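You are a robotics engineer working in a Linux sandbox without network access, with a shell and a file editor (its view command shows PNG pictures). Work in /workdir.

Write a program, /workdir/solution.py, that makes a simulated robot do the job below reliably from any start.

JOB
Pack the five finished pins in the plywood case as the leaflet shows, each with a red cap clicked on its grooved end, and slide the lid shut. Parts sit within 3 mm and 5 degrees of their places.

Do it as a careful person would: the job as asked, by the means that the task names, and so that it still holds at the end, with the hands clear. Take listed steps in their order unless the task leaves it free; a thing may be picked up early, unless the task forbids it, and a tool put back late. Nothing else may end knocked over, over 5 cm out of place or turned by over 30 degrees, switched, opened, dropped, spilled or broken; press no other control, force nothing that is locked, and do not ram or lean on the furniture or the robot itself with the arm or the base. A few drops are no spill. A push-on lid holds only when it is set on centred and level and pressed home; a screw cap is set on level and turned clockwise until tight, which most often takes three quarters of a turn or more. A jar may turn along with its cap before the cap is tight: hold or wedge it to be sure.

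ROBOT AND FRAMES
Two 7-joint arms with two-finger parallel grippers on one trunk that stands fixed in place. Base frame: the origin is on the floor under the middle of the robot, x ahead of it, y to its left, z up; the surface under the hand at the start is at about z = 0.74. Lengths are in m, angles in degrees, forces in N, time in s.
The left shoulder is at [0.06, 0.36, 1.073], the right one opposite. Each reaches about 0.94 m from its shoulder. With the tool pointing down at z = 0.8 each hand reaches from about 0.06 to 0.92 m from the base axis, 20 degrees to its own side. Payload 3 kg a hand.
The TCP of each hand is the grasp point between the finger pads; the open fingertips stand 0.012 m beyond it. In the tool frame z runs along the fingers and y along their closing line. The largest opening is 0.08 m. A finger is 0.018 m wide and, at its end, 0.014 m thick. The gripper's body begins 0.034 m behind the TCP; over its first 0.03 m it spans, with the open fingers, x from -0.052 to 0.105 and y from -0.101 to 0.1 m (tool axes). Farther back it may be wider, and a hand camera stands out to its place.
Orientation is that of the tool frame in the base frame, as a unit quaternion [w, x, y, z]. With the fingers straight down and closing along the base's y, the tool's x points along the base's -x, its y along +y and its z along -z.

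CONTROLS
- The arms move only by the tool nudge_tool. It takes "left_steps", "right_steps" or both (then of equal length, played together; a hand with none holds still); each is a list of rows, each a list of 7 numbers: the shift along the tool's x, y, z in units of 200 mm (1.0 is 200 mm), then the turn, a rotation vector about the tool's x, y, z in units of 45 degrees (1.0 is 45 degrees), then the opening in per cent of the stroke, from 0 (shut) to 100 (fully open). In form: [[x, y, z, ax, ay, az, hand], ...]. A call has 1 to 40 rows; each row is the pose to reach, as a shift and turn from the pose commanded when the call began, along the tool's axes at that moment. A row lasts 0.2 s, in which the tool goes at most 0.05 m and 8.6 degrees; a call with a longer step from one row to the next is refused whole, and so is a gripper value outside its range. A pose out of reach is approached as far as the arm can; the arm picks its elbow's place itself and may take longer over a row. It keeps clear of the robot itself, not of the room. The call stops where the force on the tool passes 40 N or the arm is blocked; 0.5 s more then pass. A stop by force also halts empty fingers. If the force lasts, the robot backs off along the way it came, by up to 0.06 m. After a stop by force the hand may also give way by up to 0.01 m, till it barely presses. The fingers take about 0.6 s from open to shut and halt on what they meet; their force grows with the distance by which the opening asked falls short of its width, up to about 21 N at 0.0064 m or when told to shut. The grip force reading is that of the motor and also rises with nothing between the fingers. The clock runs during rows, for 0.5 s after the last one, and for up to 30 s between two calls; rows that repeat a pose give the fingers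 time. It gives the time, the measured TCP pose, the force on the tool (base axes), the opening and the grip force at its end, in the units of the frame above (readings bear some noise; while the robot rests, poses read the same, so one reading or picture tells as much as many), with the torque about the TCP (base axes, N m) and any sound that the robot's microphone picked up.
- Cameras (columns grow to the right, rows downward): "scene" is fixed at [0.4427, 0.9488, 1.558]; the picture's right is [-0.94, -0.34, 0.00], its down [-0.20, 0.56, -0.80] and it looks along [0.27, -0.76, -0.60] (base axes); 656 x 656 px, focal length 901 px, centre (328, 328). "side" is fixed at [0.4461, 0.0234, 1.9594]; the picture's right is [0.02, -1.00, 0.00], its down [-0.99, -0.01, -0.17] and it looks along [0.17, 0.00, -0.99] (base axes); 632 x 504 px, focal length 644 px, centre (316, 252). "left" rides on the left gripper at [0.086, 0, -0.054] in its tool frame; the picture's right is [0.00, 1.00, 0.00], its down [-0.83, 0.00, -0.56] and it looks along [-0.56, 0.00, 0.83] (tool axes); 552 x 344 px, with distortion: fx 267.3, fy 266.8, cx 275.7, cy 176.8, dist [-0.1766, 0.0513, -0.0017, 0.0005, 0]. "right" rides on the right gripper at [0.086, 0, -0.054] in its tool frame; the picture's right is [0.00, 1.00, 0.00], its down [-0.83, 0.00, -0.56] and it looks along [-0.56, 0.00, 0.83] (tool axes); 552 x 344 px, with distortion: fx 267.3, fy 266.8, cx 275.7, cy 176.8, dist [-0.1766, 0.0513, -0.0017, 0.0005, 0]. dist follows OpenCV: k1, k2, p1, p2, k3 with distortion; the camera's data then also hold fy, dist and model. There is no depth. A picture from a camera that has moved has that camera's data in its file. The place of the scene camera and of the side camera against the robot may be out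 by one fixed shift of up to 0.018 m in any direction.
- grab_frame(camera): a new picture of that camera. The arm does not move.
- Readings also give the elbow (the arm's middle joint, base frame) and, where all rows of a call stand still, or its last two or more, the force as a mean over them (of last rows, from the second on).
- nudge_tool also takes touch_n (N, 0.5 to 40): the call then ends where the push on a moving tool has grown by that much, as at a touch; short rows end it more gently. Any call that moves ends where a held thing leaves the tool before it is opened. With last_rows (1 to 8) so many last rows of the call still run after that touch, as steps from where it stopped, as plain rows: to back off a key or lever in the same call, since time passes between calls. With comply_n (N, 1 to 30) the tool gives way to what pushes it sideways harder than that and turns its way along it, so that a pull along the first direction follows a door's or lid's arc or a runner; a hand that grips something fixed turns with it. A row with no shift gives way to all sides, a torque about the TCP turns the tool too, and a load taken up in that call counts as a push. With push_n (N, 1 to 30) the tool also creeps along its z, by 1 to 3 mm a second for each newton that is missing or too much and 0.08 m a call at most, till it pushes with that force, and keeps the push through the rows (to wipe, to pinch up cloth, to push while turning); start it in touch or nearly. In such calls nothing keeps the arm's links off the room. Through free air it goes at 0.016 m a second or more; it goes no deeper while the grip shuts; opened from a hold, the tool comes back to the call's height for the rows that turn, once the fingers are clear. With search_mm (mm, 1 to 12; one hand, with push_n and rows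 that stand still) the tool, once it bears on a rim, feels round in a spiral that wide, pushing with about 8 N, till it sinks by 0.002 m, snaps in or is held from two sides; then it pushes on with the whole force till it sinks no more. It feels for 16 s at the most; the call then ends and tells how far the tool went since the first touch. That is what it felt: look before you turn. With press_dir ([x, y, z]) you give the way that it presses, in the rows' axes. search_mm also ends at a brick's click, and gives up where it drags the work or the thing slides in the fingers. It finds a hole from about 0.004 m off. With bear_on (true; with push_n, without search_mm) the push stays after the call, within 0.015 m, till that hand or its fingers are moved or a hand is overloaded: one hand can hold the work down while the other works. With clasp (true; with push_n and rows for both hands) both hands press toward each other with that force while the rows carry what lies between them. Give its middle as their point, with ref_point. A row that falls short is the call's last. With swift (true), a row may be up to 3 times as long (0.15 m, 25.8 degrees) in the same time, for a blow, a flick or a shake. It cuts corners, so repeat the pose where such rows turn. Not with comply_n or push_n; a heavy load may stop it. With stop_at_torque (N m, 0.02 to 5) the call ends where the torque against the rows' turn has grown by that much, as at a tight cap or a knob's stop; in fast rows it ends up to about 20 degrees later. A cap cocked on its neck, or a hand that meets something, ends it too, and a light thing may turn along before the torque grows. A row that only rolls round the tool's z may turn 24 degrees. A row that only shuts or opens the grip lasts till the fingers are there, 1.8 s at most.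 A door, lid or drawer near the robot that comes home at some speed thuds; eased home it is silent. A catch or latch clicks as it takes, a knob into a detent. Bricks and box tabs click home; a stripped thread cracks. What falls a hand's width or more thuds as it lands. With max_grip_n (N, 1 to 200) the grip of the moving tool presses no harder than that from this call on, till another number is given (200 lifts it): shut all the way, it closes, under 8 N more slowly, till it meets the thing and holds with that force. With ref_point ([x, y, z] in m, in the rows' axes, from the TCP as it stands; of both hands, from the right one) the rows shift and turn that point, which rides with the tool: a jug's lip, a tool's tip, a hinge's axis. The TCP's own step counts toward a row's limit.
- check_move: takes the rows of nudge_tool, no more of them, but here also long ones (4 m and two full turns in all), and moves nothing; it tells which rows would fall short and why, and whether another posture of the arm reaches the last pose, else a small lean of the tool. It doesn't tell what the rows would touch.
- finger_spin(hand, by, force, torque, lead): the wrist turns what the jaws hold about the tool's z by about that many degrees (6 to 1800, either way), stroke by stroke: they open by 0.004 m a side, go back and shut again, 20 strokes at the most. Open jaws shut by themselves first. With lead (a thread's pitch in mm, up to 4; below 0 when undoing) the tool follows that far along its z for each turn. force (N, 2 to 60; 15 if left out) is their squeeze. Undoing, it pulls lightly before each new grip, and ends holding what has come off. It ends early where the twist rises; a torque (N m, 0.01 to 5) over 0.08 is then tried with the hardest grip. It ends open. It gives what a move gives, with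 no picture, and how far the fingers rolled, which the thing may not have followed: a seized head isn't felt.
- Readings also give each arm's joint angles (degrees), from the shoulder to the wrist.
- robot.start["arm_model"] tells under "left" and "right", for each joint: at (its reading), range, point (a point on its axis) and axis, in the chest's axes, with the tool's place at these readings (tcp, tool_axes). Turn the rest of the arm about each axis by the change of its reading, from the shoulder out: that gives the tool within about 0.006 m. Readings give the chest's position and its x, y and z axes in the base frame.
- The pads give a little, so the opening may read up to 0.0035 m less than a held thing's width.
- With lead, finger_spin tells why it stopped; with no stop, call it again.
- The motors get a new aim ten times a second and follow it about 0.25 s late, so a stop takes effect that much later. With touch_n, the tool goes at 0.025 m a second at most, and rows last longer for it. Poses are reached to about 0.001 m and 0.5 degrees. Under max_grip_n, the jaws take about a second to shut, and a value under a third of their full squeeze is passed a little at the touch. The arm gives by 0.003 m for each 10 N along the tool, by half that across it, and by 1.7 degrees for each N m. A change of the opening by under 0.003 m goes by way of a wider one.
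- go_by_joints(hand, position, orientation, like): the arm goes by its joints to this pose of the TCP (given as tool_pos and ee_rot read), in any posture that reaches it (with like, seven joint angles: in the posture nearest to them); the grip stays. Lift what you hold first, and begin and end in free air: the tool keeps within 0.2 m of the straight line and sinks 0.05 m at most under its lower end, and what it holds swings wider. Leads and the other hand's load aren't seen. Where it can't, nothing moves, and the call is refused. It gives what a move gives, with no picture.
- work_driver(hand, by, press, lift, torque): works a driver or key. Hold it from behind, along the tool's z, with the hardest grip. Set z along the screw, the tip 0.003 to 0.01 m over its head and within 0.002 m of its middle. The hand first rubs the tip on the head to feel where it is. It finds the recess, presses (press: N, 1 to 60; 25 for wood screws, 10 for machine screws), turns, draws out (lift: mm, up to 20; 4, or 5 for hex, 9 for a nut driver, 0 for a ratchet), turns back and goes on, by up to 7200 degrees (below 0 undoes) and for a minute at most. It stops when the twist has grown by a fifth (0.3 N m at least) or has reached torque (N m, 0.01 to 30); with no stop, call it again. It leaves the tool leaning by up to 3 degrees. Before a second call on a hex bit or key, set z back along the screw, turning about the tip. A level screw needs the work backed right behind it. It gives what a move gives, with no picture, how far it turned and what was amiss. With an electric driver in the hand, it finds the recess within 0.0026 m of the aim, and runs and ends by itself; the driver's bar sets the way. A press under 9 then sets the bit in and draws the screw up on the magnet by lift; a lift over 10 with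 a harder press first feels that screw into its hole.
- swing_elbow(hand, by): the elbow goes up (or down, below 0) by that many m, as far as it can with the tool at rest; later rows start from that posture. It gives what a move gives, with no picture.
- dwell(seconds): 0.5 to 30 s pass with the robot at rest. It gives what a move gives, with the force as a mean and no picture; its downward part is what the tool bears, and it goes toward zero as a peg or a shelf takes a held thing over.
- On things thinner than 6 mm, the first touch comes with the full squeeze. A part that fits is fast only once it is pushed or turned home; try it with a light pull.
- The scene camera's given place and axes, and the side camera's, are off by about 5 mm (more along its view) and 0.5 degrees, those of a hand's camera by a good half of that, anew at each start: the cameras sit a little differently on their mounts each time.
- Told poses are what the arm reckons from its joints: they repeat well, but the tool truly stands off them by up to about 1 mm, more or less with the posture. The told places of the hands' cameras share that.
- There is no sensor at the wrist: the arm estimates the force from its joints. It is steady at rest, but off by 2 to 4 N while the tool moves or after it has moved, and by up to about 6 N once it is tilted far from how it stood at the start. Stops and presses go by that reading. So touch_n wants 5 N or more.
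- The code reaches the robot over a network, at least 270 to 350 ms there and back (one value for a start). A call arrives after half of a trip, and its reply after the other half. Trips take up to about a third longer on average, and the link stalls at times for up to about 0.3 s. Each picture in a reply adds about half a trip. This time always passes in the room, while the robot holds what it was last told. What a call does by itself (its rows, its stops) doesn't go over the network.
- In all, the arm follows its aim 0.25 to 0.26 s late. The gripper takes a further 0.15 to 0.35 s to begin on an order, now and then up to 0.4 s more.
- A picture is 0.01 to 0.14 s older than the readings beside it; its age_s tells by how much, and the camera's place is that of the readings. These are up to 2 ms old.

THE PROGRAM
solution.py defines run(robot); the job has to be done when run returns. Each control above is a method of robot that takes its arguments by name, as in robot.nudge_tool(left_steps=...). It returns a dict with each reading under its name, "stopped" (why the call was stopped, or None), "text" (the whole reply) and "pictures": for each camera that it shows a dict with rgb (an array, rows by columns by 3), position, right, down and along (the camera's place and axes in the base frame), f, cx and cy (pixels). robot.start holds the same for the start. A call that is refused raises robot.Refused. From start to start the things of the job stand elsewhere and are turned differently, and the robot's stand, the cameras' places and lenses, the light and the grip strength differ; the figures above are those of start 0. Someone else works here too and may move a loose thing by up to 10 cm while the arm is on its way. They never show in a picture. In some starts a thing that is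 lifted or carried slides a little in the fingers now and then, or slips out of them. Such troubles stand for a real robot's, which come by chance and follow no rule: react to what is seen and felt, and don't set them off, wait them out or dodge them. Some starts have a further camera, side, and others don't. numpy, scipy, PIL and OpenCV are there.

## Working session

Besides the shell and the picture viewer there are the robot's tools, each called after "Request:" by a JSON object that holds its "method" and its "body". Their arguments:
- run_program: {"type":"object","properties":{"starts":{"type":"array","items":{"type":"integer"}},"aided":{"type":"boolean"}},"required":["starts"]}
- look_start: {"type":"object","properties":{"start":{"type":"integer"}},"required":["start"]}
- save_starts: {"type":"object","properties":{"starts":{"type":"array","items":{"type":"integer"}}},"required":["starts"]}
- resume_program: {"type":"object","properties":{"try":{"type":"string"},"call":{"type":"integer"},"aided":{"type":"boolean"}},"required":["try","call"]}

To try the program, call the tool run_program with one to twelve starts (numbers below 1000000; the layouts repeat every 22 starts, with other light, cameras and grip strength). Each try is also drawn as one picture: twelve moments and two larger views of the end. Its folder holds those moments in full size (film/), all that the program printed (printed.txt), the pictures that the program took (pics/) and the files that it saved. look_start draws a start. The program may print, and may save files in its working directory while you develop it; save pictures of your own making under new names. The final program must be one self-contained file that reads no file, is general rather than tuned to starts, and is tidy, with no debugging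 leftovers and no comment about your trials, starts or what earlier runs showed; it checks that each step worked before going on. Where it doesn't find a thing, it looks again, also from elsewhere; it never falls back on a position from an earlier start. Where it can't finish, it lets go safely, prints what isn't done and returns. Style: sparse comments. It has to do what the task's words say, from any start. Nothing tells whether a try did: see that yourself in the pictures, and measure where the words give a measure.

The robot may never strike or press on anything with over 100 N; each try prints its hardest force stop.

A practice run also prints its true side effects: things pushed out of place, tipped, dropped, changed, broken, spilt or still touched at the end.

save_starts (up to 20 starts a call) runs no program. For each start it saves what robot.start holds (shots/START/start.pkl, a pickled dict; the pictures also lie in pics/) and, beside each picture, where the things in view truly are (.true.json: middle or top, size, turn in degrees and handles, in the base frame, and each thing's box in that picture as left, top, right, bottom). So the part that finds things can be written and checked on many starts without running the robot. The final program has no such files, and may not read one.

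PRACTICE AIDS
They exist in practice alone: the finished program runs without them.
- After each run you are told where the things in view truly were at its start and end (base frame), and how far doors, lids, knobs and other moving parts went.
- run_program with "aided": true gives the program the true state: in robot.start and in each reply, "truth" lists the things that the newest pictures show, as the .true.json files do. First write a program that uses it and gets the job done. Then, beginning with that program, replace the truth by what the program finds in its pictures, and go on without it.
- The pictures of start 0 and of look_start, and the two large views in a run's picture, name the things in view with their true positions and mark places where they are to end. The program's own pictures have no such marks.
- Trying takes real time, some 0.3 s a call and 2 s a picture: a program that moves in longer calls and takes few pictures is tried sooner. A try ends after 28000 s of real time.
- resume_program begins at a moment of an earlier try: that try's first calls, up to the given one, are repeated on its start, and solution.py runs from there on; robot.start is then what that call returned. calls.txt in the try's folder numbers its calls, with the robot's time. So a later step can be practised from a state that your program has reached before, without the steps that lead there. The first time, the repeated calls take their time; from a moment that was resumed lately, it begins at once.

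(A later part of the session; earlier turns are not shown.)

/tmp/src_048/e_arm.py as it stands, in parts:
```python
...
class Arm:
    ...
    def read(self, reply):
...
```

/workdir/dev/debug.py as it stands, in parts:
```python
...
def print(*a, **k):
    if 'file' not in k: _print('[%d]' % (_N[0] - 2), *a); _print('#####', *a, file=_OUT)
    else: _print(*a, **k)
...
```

```bash
cd /workdir && for s in 245 252 255 251; do echo == $s; grep "fit" runs/048_start$s/trace.txt | grep "capped pin" | grep -v draw_pin | cut -c1-190 | head -24; done
```

```text
== 245
      fit check_load<hover<pack_pin capped pin [ 600.5   -2.2   93.6 -114.9   12.2 -115. ] d [ 1.9  0.7  0.1 -0.1  0.8 -0.1] 0.92 
      fit offset<sits<review capped pin [ 597.8   -2.9   26.8 -124.    -6.8 -124.1] d [ 0.4  0.7 -1.4 -0.   0.1 -0. ] 0.90 
      fit check_load<hover<pack_pin capped pin [ 612.6 -124.5   93.4  119.    25.   120.8] d [ 1.2  0.5  1.2 -0.1 -0.8  0.2] 0.77 
      fit offset<sits<review capped pin [ 597.8   -2.6   27.2 -124.5   -6.6 -123.8] d [ 0.3 -0.6 -1.2 -0.3 -0.3  0. ] 0.78 
      fit offset<sits<review capped pin [ 611.4 -130.    26.9 -124.1   -6.8 -123.9] d [ 0.3 -0.8 -1.8 -0.1 -0.1 -0. ] 0.90 
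      fit check_load<hover<pack_pin capped pin [ 601.8  -34.9   91.7 -123.7   -6.8 -124.2] d [ 1.7  0.8  0.3 -0.1  0.3 -0.1] 0.88 
      fit offset<sits<review capped pin [ 597.4   -1.    26.2 -123.8   -6.9 -124.2] d [ 0.  -0.5 -1.2 -0.1  0.2  0. ] 0.82 
      fit offset<sits<review capped pin [ 611.3 -128.4   26.6 -123.8   -6.9 -124.1] d [ 0.3 -0.4 -1.7 -0.1  0.1  0. ] 0.80 
      fit offset<sits<review capped pin [ 600.3  -32.9   26.4 -123.8   -6.9 -124.1] d [ 0.1 -0.5 -2.  -0.1  0.1 -0. ] 0.89 
      fit check_load<hover<pack_pin capped pin [ 609.6  -96.4   93.8 -123.6   -6.6 -124.6] d [ 1.9  0.8 -0.1 -0.1  0.2 -0.1] 0.87 
      fit offset<sits<review capped pin [ 597.4   -0.7   26.3 -123.7   -6.8 -124.3] d [ 0.2 -0.6 -1.3 -0.1  0.3  0. ] 0.80 
      fit offset<sits<review capped pin [ 611.2 -128.2   26.2 -123.8   -6.9 -124.1] d [-0.1 -0.5 -1.8  0.   0.2 -0. ] 0.84 
      fit offset<sits<review capped pin [ 600.4  -32.6   26.5 -123.8   -6.9 -124.1] d [ 0.2 -0.7 -1.9 -0.   0.1  0. ] 0.84 
      fit offset<sits<review capped pin [ 607.9  -96.1   26.7 -124.    -6.9 -124. ] d [ 0.2 -0.7 -1.5 -0.   0.  -0. ] 0.88 
      fit check_load<hover<pack_pin capped pin [ 606.3  -64.3   94.  -123.7   -6.8 -124.3] d [ 2.   0.8 -0.2 -0.1 -0.  -0.1] 0.88 
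      fit offset<sits<review capped pin [ 597.3   -1.    26.6 -123.9   -7.  -123.9] d [ 0.1 -0.4 -1.3 -0.  -0.  -0. ] 0.88 
      fit offset<sits<review capped pin [ 611.3 -128.3   26.6 -123.8   -6.9 -124.1] d [ 0.3 -0.1 -1.8 -0.1  0.1 -0. ] 0.88 
      fit offset<sits<review capped pin [ 600.3  -32.7   26.3 -123.7   -6.9 -124.3] d [ 0.2 -0.3 -1.8 -0.1  0.3 -0. ] 0.87 
      fit offset<sits<review capped pin [ 607.8  -96.6   26.1 -123.7   -6.9 -124.2] d [-0.1 -0.1 -1.6 -0.1  0.2 -0. ] 0.85 
      fit offset<sits<review capped pin [ 604.2  -64.5   26.6 -124.    -6.9 -124. ] d [ 0.2 -0.3 -1.6 -0.1  0.  -0. ] 0.89 
      fit offset<sits<review capped pin [ 597.     2.8   26.7 -123.8   -7.6 -123.5] d [ 0.  -0.4 -1.2 -0.1 -0.2  0. ] 0.92 
      fit offset<sits<review capped pin [ 612.2 -124.5   26.5 -123.8   -7.4 -123.7] d [-0.1 -0.1 -2.  -0.3 -0.1  0. ] 0.93 
      fit offset<sits<review capped pin [ 600.5  -28.9   26.5 -123.8   -7.5 -123.6] d [-0.2 -0.4 -1.7 -0.2 -0.1 -0. ] 0.88 
      fit offset<sits<review capped pin [ 608.9  -92.6   26.5 -123.9   -7.5 -123.6] d [-0.1 -0.2 -1.2 -0.2 -0.1  0. ] 0.88 
== 252
      fit check_load<hover<pack_pin capped pin [ 613.7   13.5   96.  -117.9   18.5 -118.1] d [-1.5 -0.5 -0.2  0.1  0.3 -0.1] 0.91 
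      fit offset<sits<review capped pin [ 616.6   17.3   26.7 -127.3   -0.3 -127. ] d [ 0.   0.4  1.9  0.1 -0.1  0. ] 0.87 
      fit check_load<hover<pack_pin capped pin [ 616.1 -108.7   93.2  116.7   19.6  119.4] d [-1.3 -0.4  0.2  0.   1.4 -0.3] 0.86 
      fit offset<sits<review capped pin [ 615.9   18.5   26.7 -127.3   -0.4 -127. ] d [ 0.  -0.1  1.7  0.  -0.1 -0. ] 0.81 
      fit offset<sits<review capped pin [ 616.2 -109.7   26.8 -127.3   -0.2 -127.1] d [ 0.2  0.3  1.3 -0.1 -0.1  0. ] 0.88 
      fit check_load<hover<pack_pin capped pin [ 614.3  -15.2   93.1 -126.7   -0.4 -127.6] d [-1.7 -0.6 -0.2  0.1  0.5 -0.2] 0.88 
      fit offset<sits<review capped pin [ 616.5   18.2   26.3 -127.2   -0.1 -127.3] d [-0.   0.5  1.9 -0.1  0.1  0. ] 0.81 
      fit offset<sits<review capped pin [ 616.5 -110.3   27.  -127.3   -0.1 -127.1] d [ 0.4  0.9  1.4 -0.1 -0.1  0. ] 0.76 
      fit offset<sits<review capped pin [ 616.5  -14.2   26.9 -127.4   -0.2 -127. ] d [ 0.1  0.6  1.8 -0.  -0.2 -0. ] 0.87 
      fit check_load<hover<pack_pin capped pin [615.6 -78.2  93.8 127.    0.2 127.4] d [-0.2 -0.6  0.1  0.1  0.4 -0.1] 0.88 
      fit offset<sits<review capped pin [ 616.4   17.6   26.7 -127.2   -0.3 -127.1] d [ 0.1  0.3  2.   0.  -0.1  0. ] 0.79 
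      fit offset<sits<review capped pin [ 616.2 -110.6   26.1 -126.9   -0.2 -127.4] d [-0.1  0.5  1.4 -0.   0.2  0. ] 0.83 
      fit offset<sits<review capped pin [ 616.5  -14.3   26.7 -127.2   -0.3 -127.1] d [ 0.1  0.1  2.   0.1 -0.1  0. ] 0.81 
      fit offset<sits<review capped pin [ 616.8  -78.3   26.8 -127.3   -0.2 -127.1] d [ 0.1  0.3  2.  -0.1 -0.1  0. ] 0.86 
      fit check_load<hover<pack_pin capped pin [614.8 -46.3  92.1 126.3  -0.1 128.2] d [-0.6 -0.6  0.1  0.1  0.8 -0.1] 0.90 
      fit offset<sits<review capped pin [ 614.3   18.1   25.9 -127.    -0.  -127.6] d [-0.2  0.6 -0.3 -0.2  0.3 -0. ] 0.84 
      fit offset<sits<review capped pin [ 616.5 -110.8   26.5 -127.    -0.3 -127.3] d [ 0.2  1.1  1.4  0.1  0.1 -0. ] 0.86 
      fit offset<sits<review capped pin [ 616.6  -14.1   26.3 -127.1   -0.1 -127.4] d [-0.   0.7  1.9 -0.1  0.1  0. ] 0.85 
      fit offset<sits<review capped pin [ 617.1  -78.7   26.1 -126.9   -0.2 -127.4] d [-0.1  1.1  2.2  0.   0.2 -0. ] 0.84 
      fit offset<sits<review capped pin [ 616.2  -46.4   26.8 -127.3   -0.2 -127.1] d [ 0.2  0.9  1.3 -0.  -0.1  0. ] 0.86 
      fit offset<sits<review capped pin [ 617.6   21.6   26.4 -126.9   -0.7 -127. ] d [-0.1  0.2  1.9 -0.1  0.1  0. ] 0.91 
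      fit offset<sits<review capped pin [ 618.4 -106.9   26.5 -126.9   -0.7 -127. ] d [ 0.   0.6  1.1 -0.   0.   0. ] 0.91 
      fit offset<sits<review capped pin [ 618.   -10.4   26.3 -126.9   -0.6 -127.1] d [-0.1  0.2  1.9 -0.1  0.1  0. ] 0.83 
      fit offset<sits<review capped pin [ 618.8  -74.7   26.4 -126.9   -0.7 -127. ] d [-0.   0.5  1.9 -0.   0.  -0. ] 0.89 
== 255
      fit check_load<hover<pack_pin capped pin [ 603.5    5.4   95.1 -117.4   18.3 -117.5] d [-1.1  0.6  0.3 -0.1  0.  -0.2] 0.92 
      fit offset<sits<review capped pin [ 604.8    7.2   26.7 -127.3   -0.3 -126.9] d [-0.1  0.3  2.  -0.  -0.2 -0. ] 0.87 
      fit check_load<hover<pack_pin capped pin [ 604.7 -116.2   95.7  117.9   18.9  117.8] d [-1.   0.7 -0.6 -0.1  0.  -0.1] 0.88 
      fit offset<sits<review capped pin [ 605.1    9.6   27.1 -127.2   -0.4 -127. ] d [ 0.5 -0.6  2.3 -0.  -0.1  0. ] 0.81 
      fit offset<sits<review capped pin [ 605.6 -118.3   26.8 -127.2   -0.3 -127.1] d [ 0.2 -0.7  1.8 -0.1 -0.1  0. ] 0.87 
      fit check_load<hover<pack_pin capped pin [ 603.5  -21.6   92.7 -126.8   -0.1 -127.2] d [-0.9  0.7  0.  -0.1  0.4 -0.1] 0.92 
      fit offset<sits<review capped pin [ 605.     9.9   26.2 -127.    -0.4 -127.2] d [-0.1 -0.7  2.1 -0.1  0.1 -0. ] 0.82 
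      fit offset<sits<review capped pin [ 605.9 -118.2   26.8 -127.2   -0.3 -127.1] d [ 0.2 -0.5  2.  -0.2 -0.1  0. ] 0.82 
      fit offset<sits<review capped pin [ 604.4  -22.1   26.6 -127.1   -0.4 -127.2] d [ 0.1 -0.7  1.2 -0.1  0.  -0. ] 0.88 
      fit check_load<hover<pack_pin capped pin [ 604.1  -86.3   91.8 -127.2   -0.3 -127.1] d [-1.   0.6  0.8 -0.1  0.2 -0.1] 0.92 
      fit offset<sits<review capped pin [ 605.     9.6   26.6 -127.    -0.4 -127.2] d [ 0.2 -0.5  2.1 -0.   0.1  0. ] 0.84 
      fit offset<sits<review capped pin [ 605.6 -118.6   26.2 -126.9   -0.5 -127.2] d [-0.1 -0.4  1.8  0.   0.2 -0. ] 0.87 
      fit offset<sits<review capped pin [ 604.2  -22.3   26.5 -127.    -0.5 -127.2] d [ 0.1 -0.8  1.1  0.   0.1 -0. ] 0.87 
      fit offset<sits<review capped pin [ 605.5  -86.3   26.6 -127.1   -0.4 -127.1] d [ 0.1 -0.6  2.  -0.  -0.  -0. ] 0.86 
      fit check_load<hover<pack_pin capped pin [602.2 -54.3  93.3 127.1   0.  127.2] d [-1.3  0.7 -0.  -0.1  0.2 -0.2] 0.93 
      fit offset<sits<review capped pin [ 601.4    9.7   26.3 -126.9   -0.4 -127.3] d [ 0.1 -1.1 -1.5 -0.1  0.2  0. ] 0.84 
      fit offset<sits<review capped pin [ 605.6 -118.8   26.5 -127.    -0.5 -127.2] d [ 0.1 -0.7  1.8 -0.   0.1 -0. ] 0.85 
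      fit offset<sits<review capped pin [ 604.3  -22.2   26.3 -127.    -0.4 -127.3] d [-0.  -1.2  1.2 -0.1  0.1  0. ] 0.84 
      fit offset<sits<review capped pin [ 605.5  -86.7   26.1 -126.9   -0.4 -127.2] d [-0.2 -0.7  2.  -0.   0.1  0. ] 0.86 
      fit offset<sits<review capped pin [ 604.3  -54.4   26.8 -127.2   -0.4 -127. ] d [ 0.2 -1.   1.  -0.1 -0.1 -0. ] 0.89 
      fit offset<sits<review capped pin [ 607.3   14.8   26.8 -127.2   -1.1 -126.3] d [-0.3 -0.4  2.9  0.  -0.4 -0. ] 0.93 
      fit offset<sits<review capped pin [ 608.9 -112.9   26.5 -127.3   -0.7 -126.6] d [-0.4 -0.2  2.3 -0.3 -0.3  0. ] 0.89 
      fit offset<sits<review capped pin [ 606.2  -17.    26.6 -126.9   -0.9 -126.8] d [ 0.  -0.3  1.2 -0.2 -0.   0. ] 0.88 
      fit offset<sits<review capped pin [ 608.   -81.    26.4 -126.8   -0.9 -126.9] d [-0.  -0.4  1.9 -0.2  0.1  0. ] 0.92 
== 251
      fit check_load<hover<pack_pin capped pin [ 623.6   32.2   94.5 -117.9   18.8 -117.5] d [ 0.9  0.  -0.1 -0.  -0.2  0.4] 0.88 
      fit offset<sits<review capped pin [ 621.    34.7   26.6 -127.4   -0.1 -127.1] d [-0.   0.5 -1.   0.  -0.1  0. ] 0.88 
      fit check_load<hover<pack_pin capped pin [621.4 -89.7  96.  117.   18.2 117.5] d [ 1.   0.1 -0.4 -0.  -0.1  0.4] 0.82 
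      fit offset<sits<review capped pin [ 621.5   35.    27.  -127.6   -0.1 -126.9] d [ 0.2 -0.8 -0.7 -0.2 -0.3  0. ] 0.80 
      fit offset<sits<review capped pin [ 621.6  -93.3   26.6 -127.2   -0.3 -127.1] d [ 0.1 -0.8 -1.2 -0.  -0.   0. ] 0.91 
      fit check_load<hover<pack_pin capped pin [621.1   0.8  93.3 127.    0.1 127.2] d [ 0.6  0.1 -0.  -0.   0.   0.3] 0.87 
      fit offset<sits<review capped pin [ 620.9   34.1   26.3 -126.9   -0.5 -127.2] d [-0.  -0.3 -1.   0.2  0.2  0. ] 0.83 
      fit offset<sits<review capped pin [ 621.3  -94.1   26.8 -127.2   -0.2 -127.2] d [ 0.3  0.3 -1.2 -0.1  0.   0. ] 0.78 
      fit offset<sits<review capped pin [ 621.1    2.    26.4 -127.    -0.4 -127.2] d [ 0.1 -0.2 -1.   0.1  0.1 -0. ] 0.86 
      fit check_load<hover<pack_pin capped pin [621.9 -63.3  91.5 125.9   0.3 128.3] d [ 0.1  0.2  0.4 -0.   0.8  0.2] 0.85 
      fit offset<sits<review capped pin [ 621.3   33.4   26.4 -127.1   -0.4 -127.1] d [-0.1  0.1 -0.9  0.1  0.  -0. ] 0.81 
      fit offset<sits<review capped pin [ 621.7  -94.8   26.1 -126.9   -0.2 -127.4] d [-0.1  0.4 -1.  -0.   0.2 -0. ] 0.84 
      fit offset<sits<review capped pin [ 621.5    1.5   26.5 -127.    -0.4 -127.2] d [ 0.1 -0.1 -0.8  0.1  0.1  0. ] 0.84 
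      fit offset<sits<review capped pin [ 620.9  -62.5   26.6 -127.1   -0.2 -127.2] d [ 0.1  0.1 -1.7 -0.   0.   0. ] 0.88 
      fit check_load<hover<pack_pin capped pin [622.  -31.7  91.  126.3  -0.1 128.2] d [ 0.7  0.1  0.9 -0.   0.7  0.2] 0.88 
      fit offset<sits<review capped pin [ 621.4   33.5   26.3 -127.1   -0.2 -127.3] d [ 0.   0.6 -0.7 -0.1  0.1  0. ] 0.89 
      fit offset<sits<review capped pin [ 621.8  -95.    26.5 -127.    -0.2 -127.4] d [ 0.2  1.  -0.8 -0.1  0.2  0. ] 0.90 
      fit offset<sits<review capped pin [ 621.3    1.7   26.5 -127.2   -0.  -127.3] d [ 0.   0.6 -0.9 -0.2  0.   0. ] 0.82 
      fit offset<sits<review capped pin [ 620.9  -63.    26.2 -126.9   -0.2 -127.4] d [ 0.   1.1 -1.6 -0.1  0.2  0. ] 0.87 
      fit offset<sits<review capped pin [ 620.7  -30.8   26.3 -127.    -0.1 -127.4] d [ 0.   0.9 -1.6 -0.1  0.1 -0. ] 0.89 
      fit offset<sits<review capped pin [ 622.6   36.8   26.6 -127.1   -0.9 -126.7] d [-0.1 -0.3 -0.7 -0.  -0.1  0. ] 0.91 
      fit offset<sits<review capped pin [ 624.   -91.7   26.6 -127.    -0.8 -126.9] d [ 0.   0.4 -1.  -0.1 -0.1 -0. ] 0.87 
      fit offset<sits<review capped pin [ 622.9    4.9   26.4 -127.    -0.7 -126.9] d [-0.2 -0.1 -0.9 -0.2 -0.  -0. ] 0.84 
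      fit offset<sits<review capped pin [ 623.2  -59.5   26.6 -127.1   -0.8 -126.8] d [-0.1  0.2 -1.5 -0.1 -0.2  0. ] 0.90 
```

```bash
cd /workdir && cat > tools/axial_stat.py <<'EOF'
import re, sys, glob, numpy as np
true = {244:.2,245:-3.9,246:-1.6,247:-2.5,248:-2.4,249:-2.9,250:-2.7,251:-2.8,252:1.2,253:-.8,254:-.7,255:.4}
rows=[]
for d in sys.argv[1:]:
    s=int(d.split('start')[-1]); hand=[]; first=[]; last=[]; pend=None; side=[]
    L=open(d+'/trace.txt').read().split('\n')
    groups=[]
    for l in L:
        m=re.match(r'\s+fit (\S+) capped pin \[(.*?)\] d \[(.*?)\] (\S+)', l)
        if ' LOOK' in l: groups.append([])
        if not m: continue
        v=np.array(m[3].split(),float)
        if m[1].startswith('check_load'): hand.append(v[0])
        elif m[1].startswith('draw_pin'): side.append(v[2])
        elif m[1].startswith('offset'): groups[-1].append(v[2])
    g=[x for x in groups if x]
    new=[x[-1] for x in g[:5]]
    print(s,'hand',np.round(hand,1),'side',np.round(side,1),'new',np.round(new,1),'last',np.round(g[-1],1),'true',round(true[s]+1,1) if s in true else '')
    if s in true: rows.append((np.median(hand),np.median(new),true[s]+1))
if rows:
    r=np.array(rows); print(np.round(r,1).T); print('true+hand',np.round(r[:,2]+r[:,0],1),'true-new',np.round(r[:,2]-r[:,1],1))
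EOF
python3 tools/axial_stat.py runs/048_start*; cat src/c_vision.py src/d_search.py
```

```text
244 hand [-0.7 -0.9 -0.4 -0.9 -0.2] side [-0.3 -0.3  0.  -0.1 -0. ] new [1.1 1.1 1.  0.9 1.4] last [0.9] true 1.2
245 hand [1.9 1.2 1.7 1.9 2. ] side [0.3 0.7 0.4 0.3 0.3] new [-1.4 -1.8 -2.  -1.5 -1.6] last [-1.] true -2.9
246 hand [ 0.  -0.7 -0.1 -0.2 -0.3] side [0.2 0.  0.4 0.2 0.1] new [ 0.7 -0.3  0.8 -0.1  0.1] last [-0.1] true -0.6
247 hand [0.9 1.  1.4 0.7 0.8] side [-0.4 -0.4 -0.4 -0.1 -0.1] new [-1.4 -1.4 -1.6 -1.9 -1.4] last [-0.7] true -1.5
248 hand [ 0.5 -0.   0.3  0.1  0.2] side [-0.3 -0.5 -0.2 -0.4 -0.5] new [-1.6 -1.  -0.5 -1.2 -1.4] last [-0.5] true -1.4
249 hand [0.2 0.5 0.5 0.2 0.7] side [-0.1 -0.1 -0.3 -0.3 -0.3] new [-0.8 -1.7 -1.4 -1.1 -0.7] last [-0.4] true -1.9
250 hand [  1.    0.6 -23.7   0.4   0.8   0.7] side [-0.4 -0.3 -0.3 -0.5 -0.5] new [-1.3 -1.6 -1.3 -1.4 -1.4] last [-1.3] true -1.7
251 hand [0.9 1.  0.6 0.1 0.7] side [-0.3 -0.3 -0.2 -0.3 -0.3] new [-1.  -1.2 -1.  -1.7 -1.6] last [-0.7 -1.  -0.9 -1.5 -1.3] true -1.8
252 hand [-1.5 -1.3 -1.7 -0.2 -0.6] side [-0.3 -0.4 -0.5 -0.3 -0.5] new [1.9 1.3 1.8 2.  1.3] last [1.3] true 2.2
253 hand [ -1.5  -0.7  -1.3  -1.4 -26.5   0.4] side [-0.3 -0.2 -0.3 -0.2 -0.4] new [1.6 0.9 0.8 0.9 0.9] last [0.6] true 0.2
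254 hand [ 0.   0.2  0.2 -0.3 -0. ] side [-0.4 -0.5 -0.3 -0.3 -0.3] new [1.1 0.3 0.2 0.7 0.4] last [0.4] true 0.3
255 hand [-1.1 -1.  -0.9 -1.  -1.3] side [-0.  -0.2 -0.2 -0.3 -0.2] new [2.  1.8 1.2 2.  1. ] last [1.] true 1.4
[[-0.7  1.9 -0.2  0.9  0.2  0.5  0.6  0.7 -1.3 -1.4  0.  -1. ]
 [ 1.1 -1.6  0.1 -1.4 -1.2 -1.1 -1.4 -1.2  1.8  0.9  0.4  1.8]
 [ 1.2 -2.9 -0.6 -1.5 -1.4 -1.9 -1.7 -1.8  2.2  0.2  0.3  1.4]]
true+hand [ 0.5 -1.  -0.8 -0.6 -1.2 -1.4 -1.1 -1.1  0.9 -1.2  0.3  0.4] true-new [ 0.1 -1.3 -0.7 -0.1 -0.2 -0.8 -0.3 -0.6  0.4 -0.7 -0.1 -0.4]
# ---------------------------------------------------------------- vision

@dataclass(eq=False)
class Thing:
    kind: str
    pose: np.ndarray
    score: float = 0.0

    @property
    def shape(self):
        return SHAPES[self.kind]

    def cloud(self):
        return apply(self.pose, self.shape.cloud)

    def middle(self):
        return self.pose @ self.shape.middle

    def lowest(self):
        return apply(self.pose, self.shape.hull)[:, 2].min()

    def stands(self):
        return self.pose[2, 2] > 0.995 and abs(self.pose[2, 3] - TABLE) < 0.1


class Shot:
    """A hand camera's picture, with the place it was taken from."""

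    def __init__(self, picture, tool, opening, mount):
        self.lens, self.tool = picture, tool
        self.fingers = [tool @ turn(z=side) @ shift(y=opening / 2) for side in (0, 180)]
        self.told = self.told_pose(picture)
        self.pose = self.told @ mount
        rgb = np.asarray(picture['rgb'], np.float32)
        self.linear = cv2.GaussianBlur((rgb / 255) ** 2.2, (0, 0), 0.5)
        self.log = np.log(cv2.GaussianBlur(rgb, (0, 0), 0.8) + 12)
        du, dv = (cv2.Sobel(self.log, cv2.CV_32F, k, 1 - k, scale=1 / 8) for k in (1, 0))
        self.tensor = np.stack([(du * du).sum(2), (du * dv).sum(2), (dv * dv).sum(2)], -1)

    @staticmethod
    def told_pose(picture):
        pose = shift(*1000 * np.array(picture['position']))
        axes = np.array([picture['right'], picture['down'], picture['along']]).T
        pose[:3, :3] = Rotation.from_matrix(axes).as_matrix()
        return pose

    def pixels(self, local):
        lens = self.lens
        k1, k2, p1, p2, k3 = lens.get('dist', (0,) * 5)
        depth = np.maximum(local[..., 2], 1.0)
        x, y = np.clip(local[..., 0] / depth, -3, 3), np.clip(local[..., 1] / depth, -3, 3)
        r = x * x + y * y
        gain = 1 + r * (k1 + r * (k2 + r * k3))
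        u = x * gain + 2 * p1 * x * y + p2 * (r + 2 * x * x)
        v = y * gain + 2 * p2 * x * y + p1 * (r + 2 * y * y)
        return np.stack([lens['f'] * u + lens['cx'], lens.get('fy', lens['f']) * v + lens['cy']], -1)

    def project(self, points):
        return self.pixels(apply(inv(self.pose), points))

    def sees(self, points, others=()):
        """Which points are in the picture and not behind the fingers or the other things."""
        pixel = self.project(points)
        seen = np.all((pixel > 3) & (pixel < np.array(self.log.shape[1::-1]) - 4), axis=-1)
        for shape, pose in [(FINGER, f) for f in self.fingers] + [(t.shape, t.pose) for t in others]:
            seen &= ~shape.hides(apply(inv(pose), points), apply(inv(pose), self.pose[:3, 3]))
        return seen

    def cover_fingers(self, image, value):
        for finger in self.fingers:
            cv2.fillConvexPoly(image, cv2.convexHull(self.project(apply(finger, FINGER_CORNERS)).astype(np.int32)), value)
        return image

    def outline(self, shape, pose, others):
        """Visible edge points: place on the shape, pixel, normal, edge number, pixels per camera mm."""
        points, directions, edge = shape.outline(apply(inv(pose), self.pose[:3, 3]))
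        seen = self.sees(apply(pose, points), others)
        to_camera = inv(self.pose) @ pose
        local = apply(to_camera, points[seen])
        pixel = self.pixels(local)
        slope = np.stack([(self.pixels(local + 0.01 * e) - pixel) / 0.01 for e in np.eye(3)], -1)
        tangent = unit(np.einsum('nij,nj->ni', slope, directions[seen] @ to_camera[:3, :3].T))
        return points[seen], pixel, tangent[:, ::-1] * [-1, 1], edge[seen], slope

    def crispness(self, pixel, normal, plain):
        """From 0 to 1: how plainly an edge with that normal passes through each pixel."""
        uu, uv, vv = np.moveaxis(sample(self.tensor, pixel), -1, 0)
        across = uu * normal[..., 0] ** 2 + 2 * uv * normal[..., 0] * normal[..., 1] + vv * normal[..., 1] ** 2
        lead = np.sqrt(across.clip(0)) - np.sqrt((uu + vv - across).clip(0))
        return np.tanh(lead.clip(0) / plain)

    def nearest_edges(self, pixel, normal, reach):
        """How far along each normal the picture has an edge, and how much to trust it."""
        steps = np.arange(-reach - 1, reach + 1.01, 0.5)
        line = pixel[:, None] + steps[:, None] * normal[:, None]
        side = 1.2 * normal[:, None, ::-1] * [-1, 1]
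        values = sum(sample(self.linear, line + k * side, cv2.INTER_CUBIC) for k in (-1, 0, 1)) / 3
        change = np.linalg.norm(values[:, 2:] - values[:, :-2], axis=2)
        contrast = change / (np.linalg.norm(values[:, 1:-1], axis=2) + 0.02)
        peak = (change[:, 1:-1] >= change[:, :-2]) & (change[:, 1:-1] > change[:, 2:])
        merit = peak * np.tanh(contrast[:, 1:-1] / 0.3) * np.exp(-(steps[2:-2] / reach) ** 2)
        rows, best = np.arange(len(pixel)), merit.argmax(1) + 1
        a, b, c = (change[rows, best + k] for k in (-1, 0, 1))
        offset = steps[best + 1] + 0.25 * ((a - c) / np.minimum(a - 2 * b + c, -1e-9)).clip(-1, 1)
        return offset, (merit.max(1) > 0) * ((contrast[rows, best] - 0.03) / 0.15).clip(0, 1)


def sample(image, pixel, mode=cv2.INTER_LINEAR, outside=0.0):
    pixel = np.asarray(pixel, np.float32)
    if not pixel.size:
        return np.zeros(pixel.shape[:-1] + image.shape[2:], np.float32)
    sheet = pixel if pixel.ndim == 3 else pixel[None]
    return cv2.remap(image, sheet, None, mode, borderValue=outside).reshape(pixel.shape[:-1] + image.shape[2:])


def motion(points, slope, to_camera):
    """Pixels per mm and per degree of the shape's six motions, for each point."""
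    linear = slope @ to_camera[:3, :3]
    return np.concatenate([linear, np.radians(np.cross(points[:, None], linear))], 2)


def support(shots, shape, pose, others=()):
    """From 0 to 1: how much of a shape's outline the pictures show."""
    values = np.concatenate([shot.crispness(*shot.outline(shape, pose, others)[1:3], shape.plain) for shot in shots])
    return float(values.mean()) if len(values) >= 12 else 0.0


def align(shots, shape, pose, spans, about, others):
    """The best pose on a lattice that spans so far along each of the shape's motions."""
    views = []
    for shot in shots:
        points, pixel, normal, _, slope = shot.outline(shape, pose, others)
        if len(points) >= 12:
            pick = np.linspace(0, len(points) - 1, min(len(points), 160 // len(shots))).astype(int)
            rate = motion(apply(inv(about), points[pick]), slope[pick], inv(shot.pose) @ pose @ about)
            views.append((shot, pixel[pick], normal[pick], rate))
    if not views:
        return pose
    speed = np.percentile(np.linalg.norm(np.concatenate([view[3] for view in views]), axis=1), 85, axis=0)
    halves = np.array(spans) * speed / 1.5
    while np.prod(2 * np.ceil(halves) + 1) > 9000:
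        halves *= 0.9
    steps = grid(*[np.linspace(-s, s, 2 * int(n) + 1) for s, n in zip(spans, np.ceil(halves))]).reshape(-1, 6)
    merit = np.mean([shot.crispness(pixel + (steps @ rate.reshape(-1, 6).T).reshape(len(steps), -1, 2), normal, shape.plain).mean(1)
                     for shot, pixel, normal, rate in views], axis=0)
    merit -= 0.02 * ((steps / (np.array(spans) + 1e-9)) ** 2).sum(1)
    return moved(pose, steps[merit.argmax()], about)


def edge_equations(shot, shape, pose, reach, about, others):
    """Rates for the shape's and the camera's motions, the offsets to explain, and their weights."""
    points, pixel, normal, edge, slope = shot.outline(shape, pose, others)
    offset, trust = shot.nearest_edges(pixel, normal, reach)
    if reach < 3.5:
        gap = pixel[:, None] - pixel
        crowded = (np.abs(gap).max(2) < 3) & (edge[:, None] != edge) & (np.abs(normal @ normal.T) > 0.8)
        trust = trust * np.where(crowded.any(1), 0.1, 1)
    to_camera = inv(shot.pose) @ pose
    own = motion(apply(inv(about), points), slope, to_camera @ about)
    camera = -motion(apply(to_camera, points), slope, np.eye(4))
    return np.einsum('ni,nij->nj', normal, np.concatenate([own, camera], 2)), offset, trust


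def robust_step(rates, offset, trust, give, strayed, scale):
    step, stiffness = np.zeros(len(give)), 1 / (np.array(give) + 1e-4) ** 2
    for _ in range(8):
        weight = 0.5 * trust / (1 + ((offset - rates @ step) / scale) ** 2) ** 2
        step = np.linalg.solve(rates.T @ (rates * weight[:, None]) + np.diag(stiffness),
                               rates.T @ (weight * offset) - stiffness * strayed)
        scale = max(0.8 * scale, 0.4)
    return step


def fit(shots, kind, guess, give, spans=None, about=ORIGIN, others=()):
    """Lay a part's edges on the pictures'. give: how far each motion, in the frame about, may be off the guess."""
    shape = SHAPES[kind]
    pose = guess if spans is None else align(shots, shape, guess, spans, about, others)
    for reach in (4, 3, 2, 2):
        rates, offset, trust = map(np.concatenate, zip(*[edge_equations(s, shape, pose, reach, about, others) for s in shots]))
        strayed = untwist(inv(guess @ about) @ pose @ about)
        pose = moved(pose, robust_step(rates[:, :6], offset, trust, give, strayed, reach / 2), about)
    return Thing(kind, pose, support(shots, shape, pose, others))


# Shifts by which a part's edges can be taken for one another.
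ALIASES = {'capped pin': [(0, 0, 10), (0, 0, 20)], **dict.fromkeys(('case', 'rim'), [(10, 0, 0), (0, 10, 0)]),
           **dict.fromkeys(('beech comb', 'black comb'), [(0, 10, 0), (0, 20, 0)])}


def refit(shot, thing, slack, others):
    """A thing that may have slid or turned a little on what it lies on."""
    slides = [np.zeros(3)] + [way * np.array(alias) for alias in ALIASES.get(thing.kind, ()) for way in (-1, 1)]
    about, turns = inv(thing.pose) @ shift(*thing.middle()[:3, 3]), thing.kind != 'cap' or not thing.stands()
    seen = [fit([shot], thing.kind, thing.pose @ shift(*slide), (6, 6, 0, 0, 0, 4 * turns),
                (slack, slack, 0, 0, 0, turns * slack / 2), about, others) for slide in slides]
    return max(seen, key=lambda found: found.score - apart(found.middle(), thing.middle()) / 250)


# Where to begin looking for a held part: slid along the pads, sunk, and swung about the closing line.
Slips = namedtuple('Slips', 'slid sunk swung least')
SLIPS = {'capped pin': Slips(range(-54, 25, 6), [0], (0, -8, 8), 0.55), 'cap': Slips([0], (0, 4, 8), [0], 0.55),
         'beech comb': Slips(range(-12, 13, 6), (0, 5), (0, -8, 8), 0.52), 'black comb': Slips([0], [0], (0, -6, 6), 0.64),
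         'lid': Slips(range(-12, 13, 6), (0, 5), (0, -8, 8), 0.55)}


def fit_held(shot, kind, grip):
    """A held part, and how far it has slid, sunk and swung in the fingers."""
    about, tries = inv(grip) @ shift(z=4), []
    give = (1.5, 0.6, 1.5, 1, 1, 0.5) if kind == 'cap' else (3, 0.6, 1.5, 1, 4, 0.5)
    for x, z, swing in product(*SLIPS[kind][:3]):
        guess = moved(shot.tool @ grip, (x, 0, z, 0, swing, 0), about)
        seen = fit([shot], kind, guess, give, (give[0], 0.6, 2.5, 0, give[4], 0), about)
        tries.append((seen, np.abs(untwist(inv(shot.tool @ grip @ about) @ seen.pose @ about)[::2])))
    return max(tries, key=lambda pair: pair[0].score - pair[1] @ [1 / 600, 1 / 150, 1 / 400])


def calibrate(shots, pose, others=()):
    """The camera's error on its mount, from several pictures of the case at rest."""
    shape, count, mount, level = SHAPES['case'], len(shots), np.eye(4), pose
    poses = [fit([s], 'case', pose, (20, 20, 10, 0.5, 0.5, 10), (12, 12, 9, 0, 0, 0), others=others).pose for s in shots]
    give = np.r_[50, 50, 0.3, 0, 0, 20, 3, 3, 6, 0.4, 0.4, 0.4, np.tile([0.25, 0.25, 0.25, 0.03, 0.03, 0.03], count)]
    for reach in (4, 3, 3, 2, 2):
        blocks = []
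        for k, shot in enumerate(shots):
            rates, offset, trust = edge_equations(shot, shape, poses[k], reach, ORIGIN, others)
            offset = offset + rates[:, :6] @ untwist(inv(pose) @ poses[k])
            blocks.append((np.c_[rates, np.kron(np.eye(count)[k], rates[:, :6])], offset, trust))
        rates, offset, trust = (np.concatenate(part) for part in zip(*blocks))
        start = np.r_[np.zeros(12), np.concatenate([untwist(inv(pose) @ p) for p in poses])]
        strayed = np.r_[untwist(inv(level) @ pose), untwist(mount), np.zeros(6 * count)]
        step = start + robust_step(rates, offset - rates @ start, trust, give, strayed + start, reach / 2)
        pose, mount = pose @ twist(step[:6]), mount @ twist(step[6:12])
        poses = [pose @ twist(own) for own in step[12:].reshape(count, 6)]
        for shot in shots:
            shot.pose = shot.told @ mount
    scatter = max(apart(pose, p) for p in poses)
    return mount, Thing('case', pose, min(support([s], shape, pose, others) for s in shots)), scatter


# ---------------------------------------------------------------- finding things that stand on the table

def table_colour(shot):
    points = grid(np.arange(550, 980, 10), np.arange(-450, 450, 10), [TABLE]).reshape(-1, 3)
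    colours = sample(shot.log, shot.project(points[shot.sees(points)]))
    redness = colours[:, 0] - colours[:, 1]
    return np.median(colours[redness <= np.percentile(redness, 60)], axis=0)


def ramp(values, low, high):
    return ((values - low) / (high - low)).clip(0, 1)


def tinted(shot, table, tint):
    """From 0 to 1: how far each pixel has that tint against the table's colour; 0.5 behind the fingers."""
    r, g, b = np.moveaxis(shot.log - table, -1, 0)
    red = ramp(r - g, 0.55, 0.75)
    image = {'red': red, 'wood': ramp(r - b, 0.25, 0.42) * (1 - red),
             'black': ramp(b - g + (r - g) / 2, 0.07, 0.17) * ramp(-g, -0.35, -0.1) * (1 - red)}[tint]
    return shot.cover_fingers(np.ascontiguousarray(image, np.float32), 0.5)


def rectangles(shot, image, size, middle, radius, yaws):
    """Poses at which a box of that size on the table would show as a patch of the image, best first."""
    n = int((radius + np.hypot(size[0], size[1]) / 2 + 12) / 2)
    axis = 2.0 * np.arange(-n, n + 1)
    levels = [sample(image, shot.project(grid(middle[0] + axis, middle[1] + axis, [TABLE + z])[:, :, 0]), outside=0.5)
              for z in (0, size[2])]
    found = []
    for yaw in yaws:
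        c, s = np.cos(np.radians(yaw)), np.sin(np.radians(yaw))
        warp = np.array([[c, s, n * (1 - c - s)], [-s, c, n * (1 - c + s)]])
        turned = [cv2.warpAffine(level, warp, level.shape, flags=cv2.WARP_INVERSE_MAP | 1) for level in levels]
        sides = []
        for k in (0, 1):
            window = (3, 2 * int(0.22 * size[1 - k]) + 1)[::2 * k - 1]
            strip = np.minimum(*[cv2.blur(level, window) for level in turned])
            inner, outer = round(size[k] / 4 - 2), round(size[k] / 4 + 2.5)
            sides += [np.roll(strip, way * inner, k) - np.roll(strip, way * outer, k) for way in (-1, 1)]
        merit = 0.7 * np.mean(sides, 0) + 0.3 * np.min(sides, 0)
        for i, j in np.argwhere((merit > 0.27) & (merit >= cv2.dilate(merit, np.ones((7, 7))))):
            x, y = c * axis[i] - s * axis[j], s * axis[i] + c * axis[j]
            if np.hypot(x, y) < radius:
                found.append((merit[i, j], middle[0] + x, middle[1] + y, yaw))
    poses = []
    for _, x, y, yaw in sorted(found, reverse=True):
        if not any(covers(pose, size, (x, y, TABLE), 6) for pose in poses):
            poses.append(on_table(x, y, yaw))
    return poses


def covers(pose, size, points, margin):
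    """Whether any of the points lies over a footprint grown by the margin."""
    return bool((np.abs(apply(inv(pose), points)[..., :2]) < np.array(size[:2]) / 2 + margin).all(-1).any())


Search = namedtuple('Search', 'tint size yaws least')
SEARCHES = {
    'case': Search('wood', (176, 190, 50), range(-56, 57, 4), 0.6),
    'lid': Search('wood', (167, 179, 4), range(-60, 61, 4), 0.58),
    'block': Search('wood', (70, 230, 32), range(-60, 61, 4), 0.6),
    'beech comb': Search('wood', (12, 169, 15), range(-90, 90, 3), 0.55),
    'black comb': Search('black', (12, 169, 17), range(-90, 90, 3), 0.58),
    'cap': Search('red', (15, 15, 18), (0,), 0.75),
    'capped pin': Search('red', None, None, 0.55),
}
ON_TABLE = (6, 6, 0, 0, 0, 4)


def find(shot, table, kind, middle, radius, others=()):
    """The things of a kind that stand on the table within the radius, best first."""
    search, found = SEARCHES[kind], []
    spans = (3, 3, 0, 0, 0, 0) if kind == 'cap' else (4, 5, 0, 0, 0, 2)
    give = ON_TABLE if kind != 'cap' else (6, 6, 0, 0, 0, 0)
    for guess in rectangles(shot, tinted(shot, table, search.tint), search.size, middle, radius, search.yaws)[:9]:
        place = guess[:3, 3]
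        if not (500 < place[0] < 1000) or any(covers(t.pose, t.shape.size, place, 3) for t in [*others, *found]):
            continue
        if shot.sees(apply(guess, SHAPES[kind].cloud), others).mean() < 0.6:
            continue
        thing = fit([shot], kind, guess, give, spans, others=others)
        if thing.score > search.least:
            found.append(thing)
    return sorted(found, key=lambda thing: -thing.score)
```

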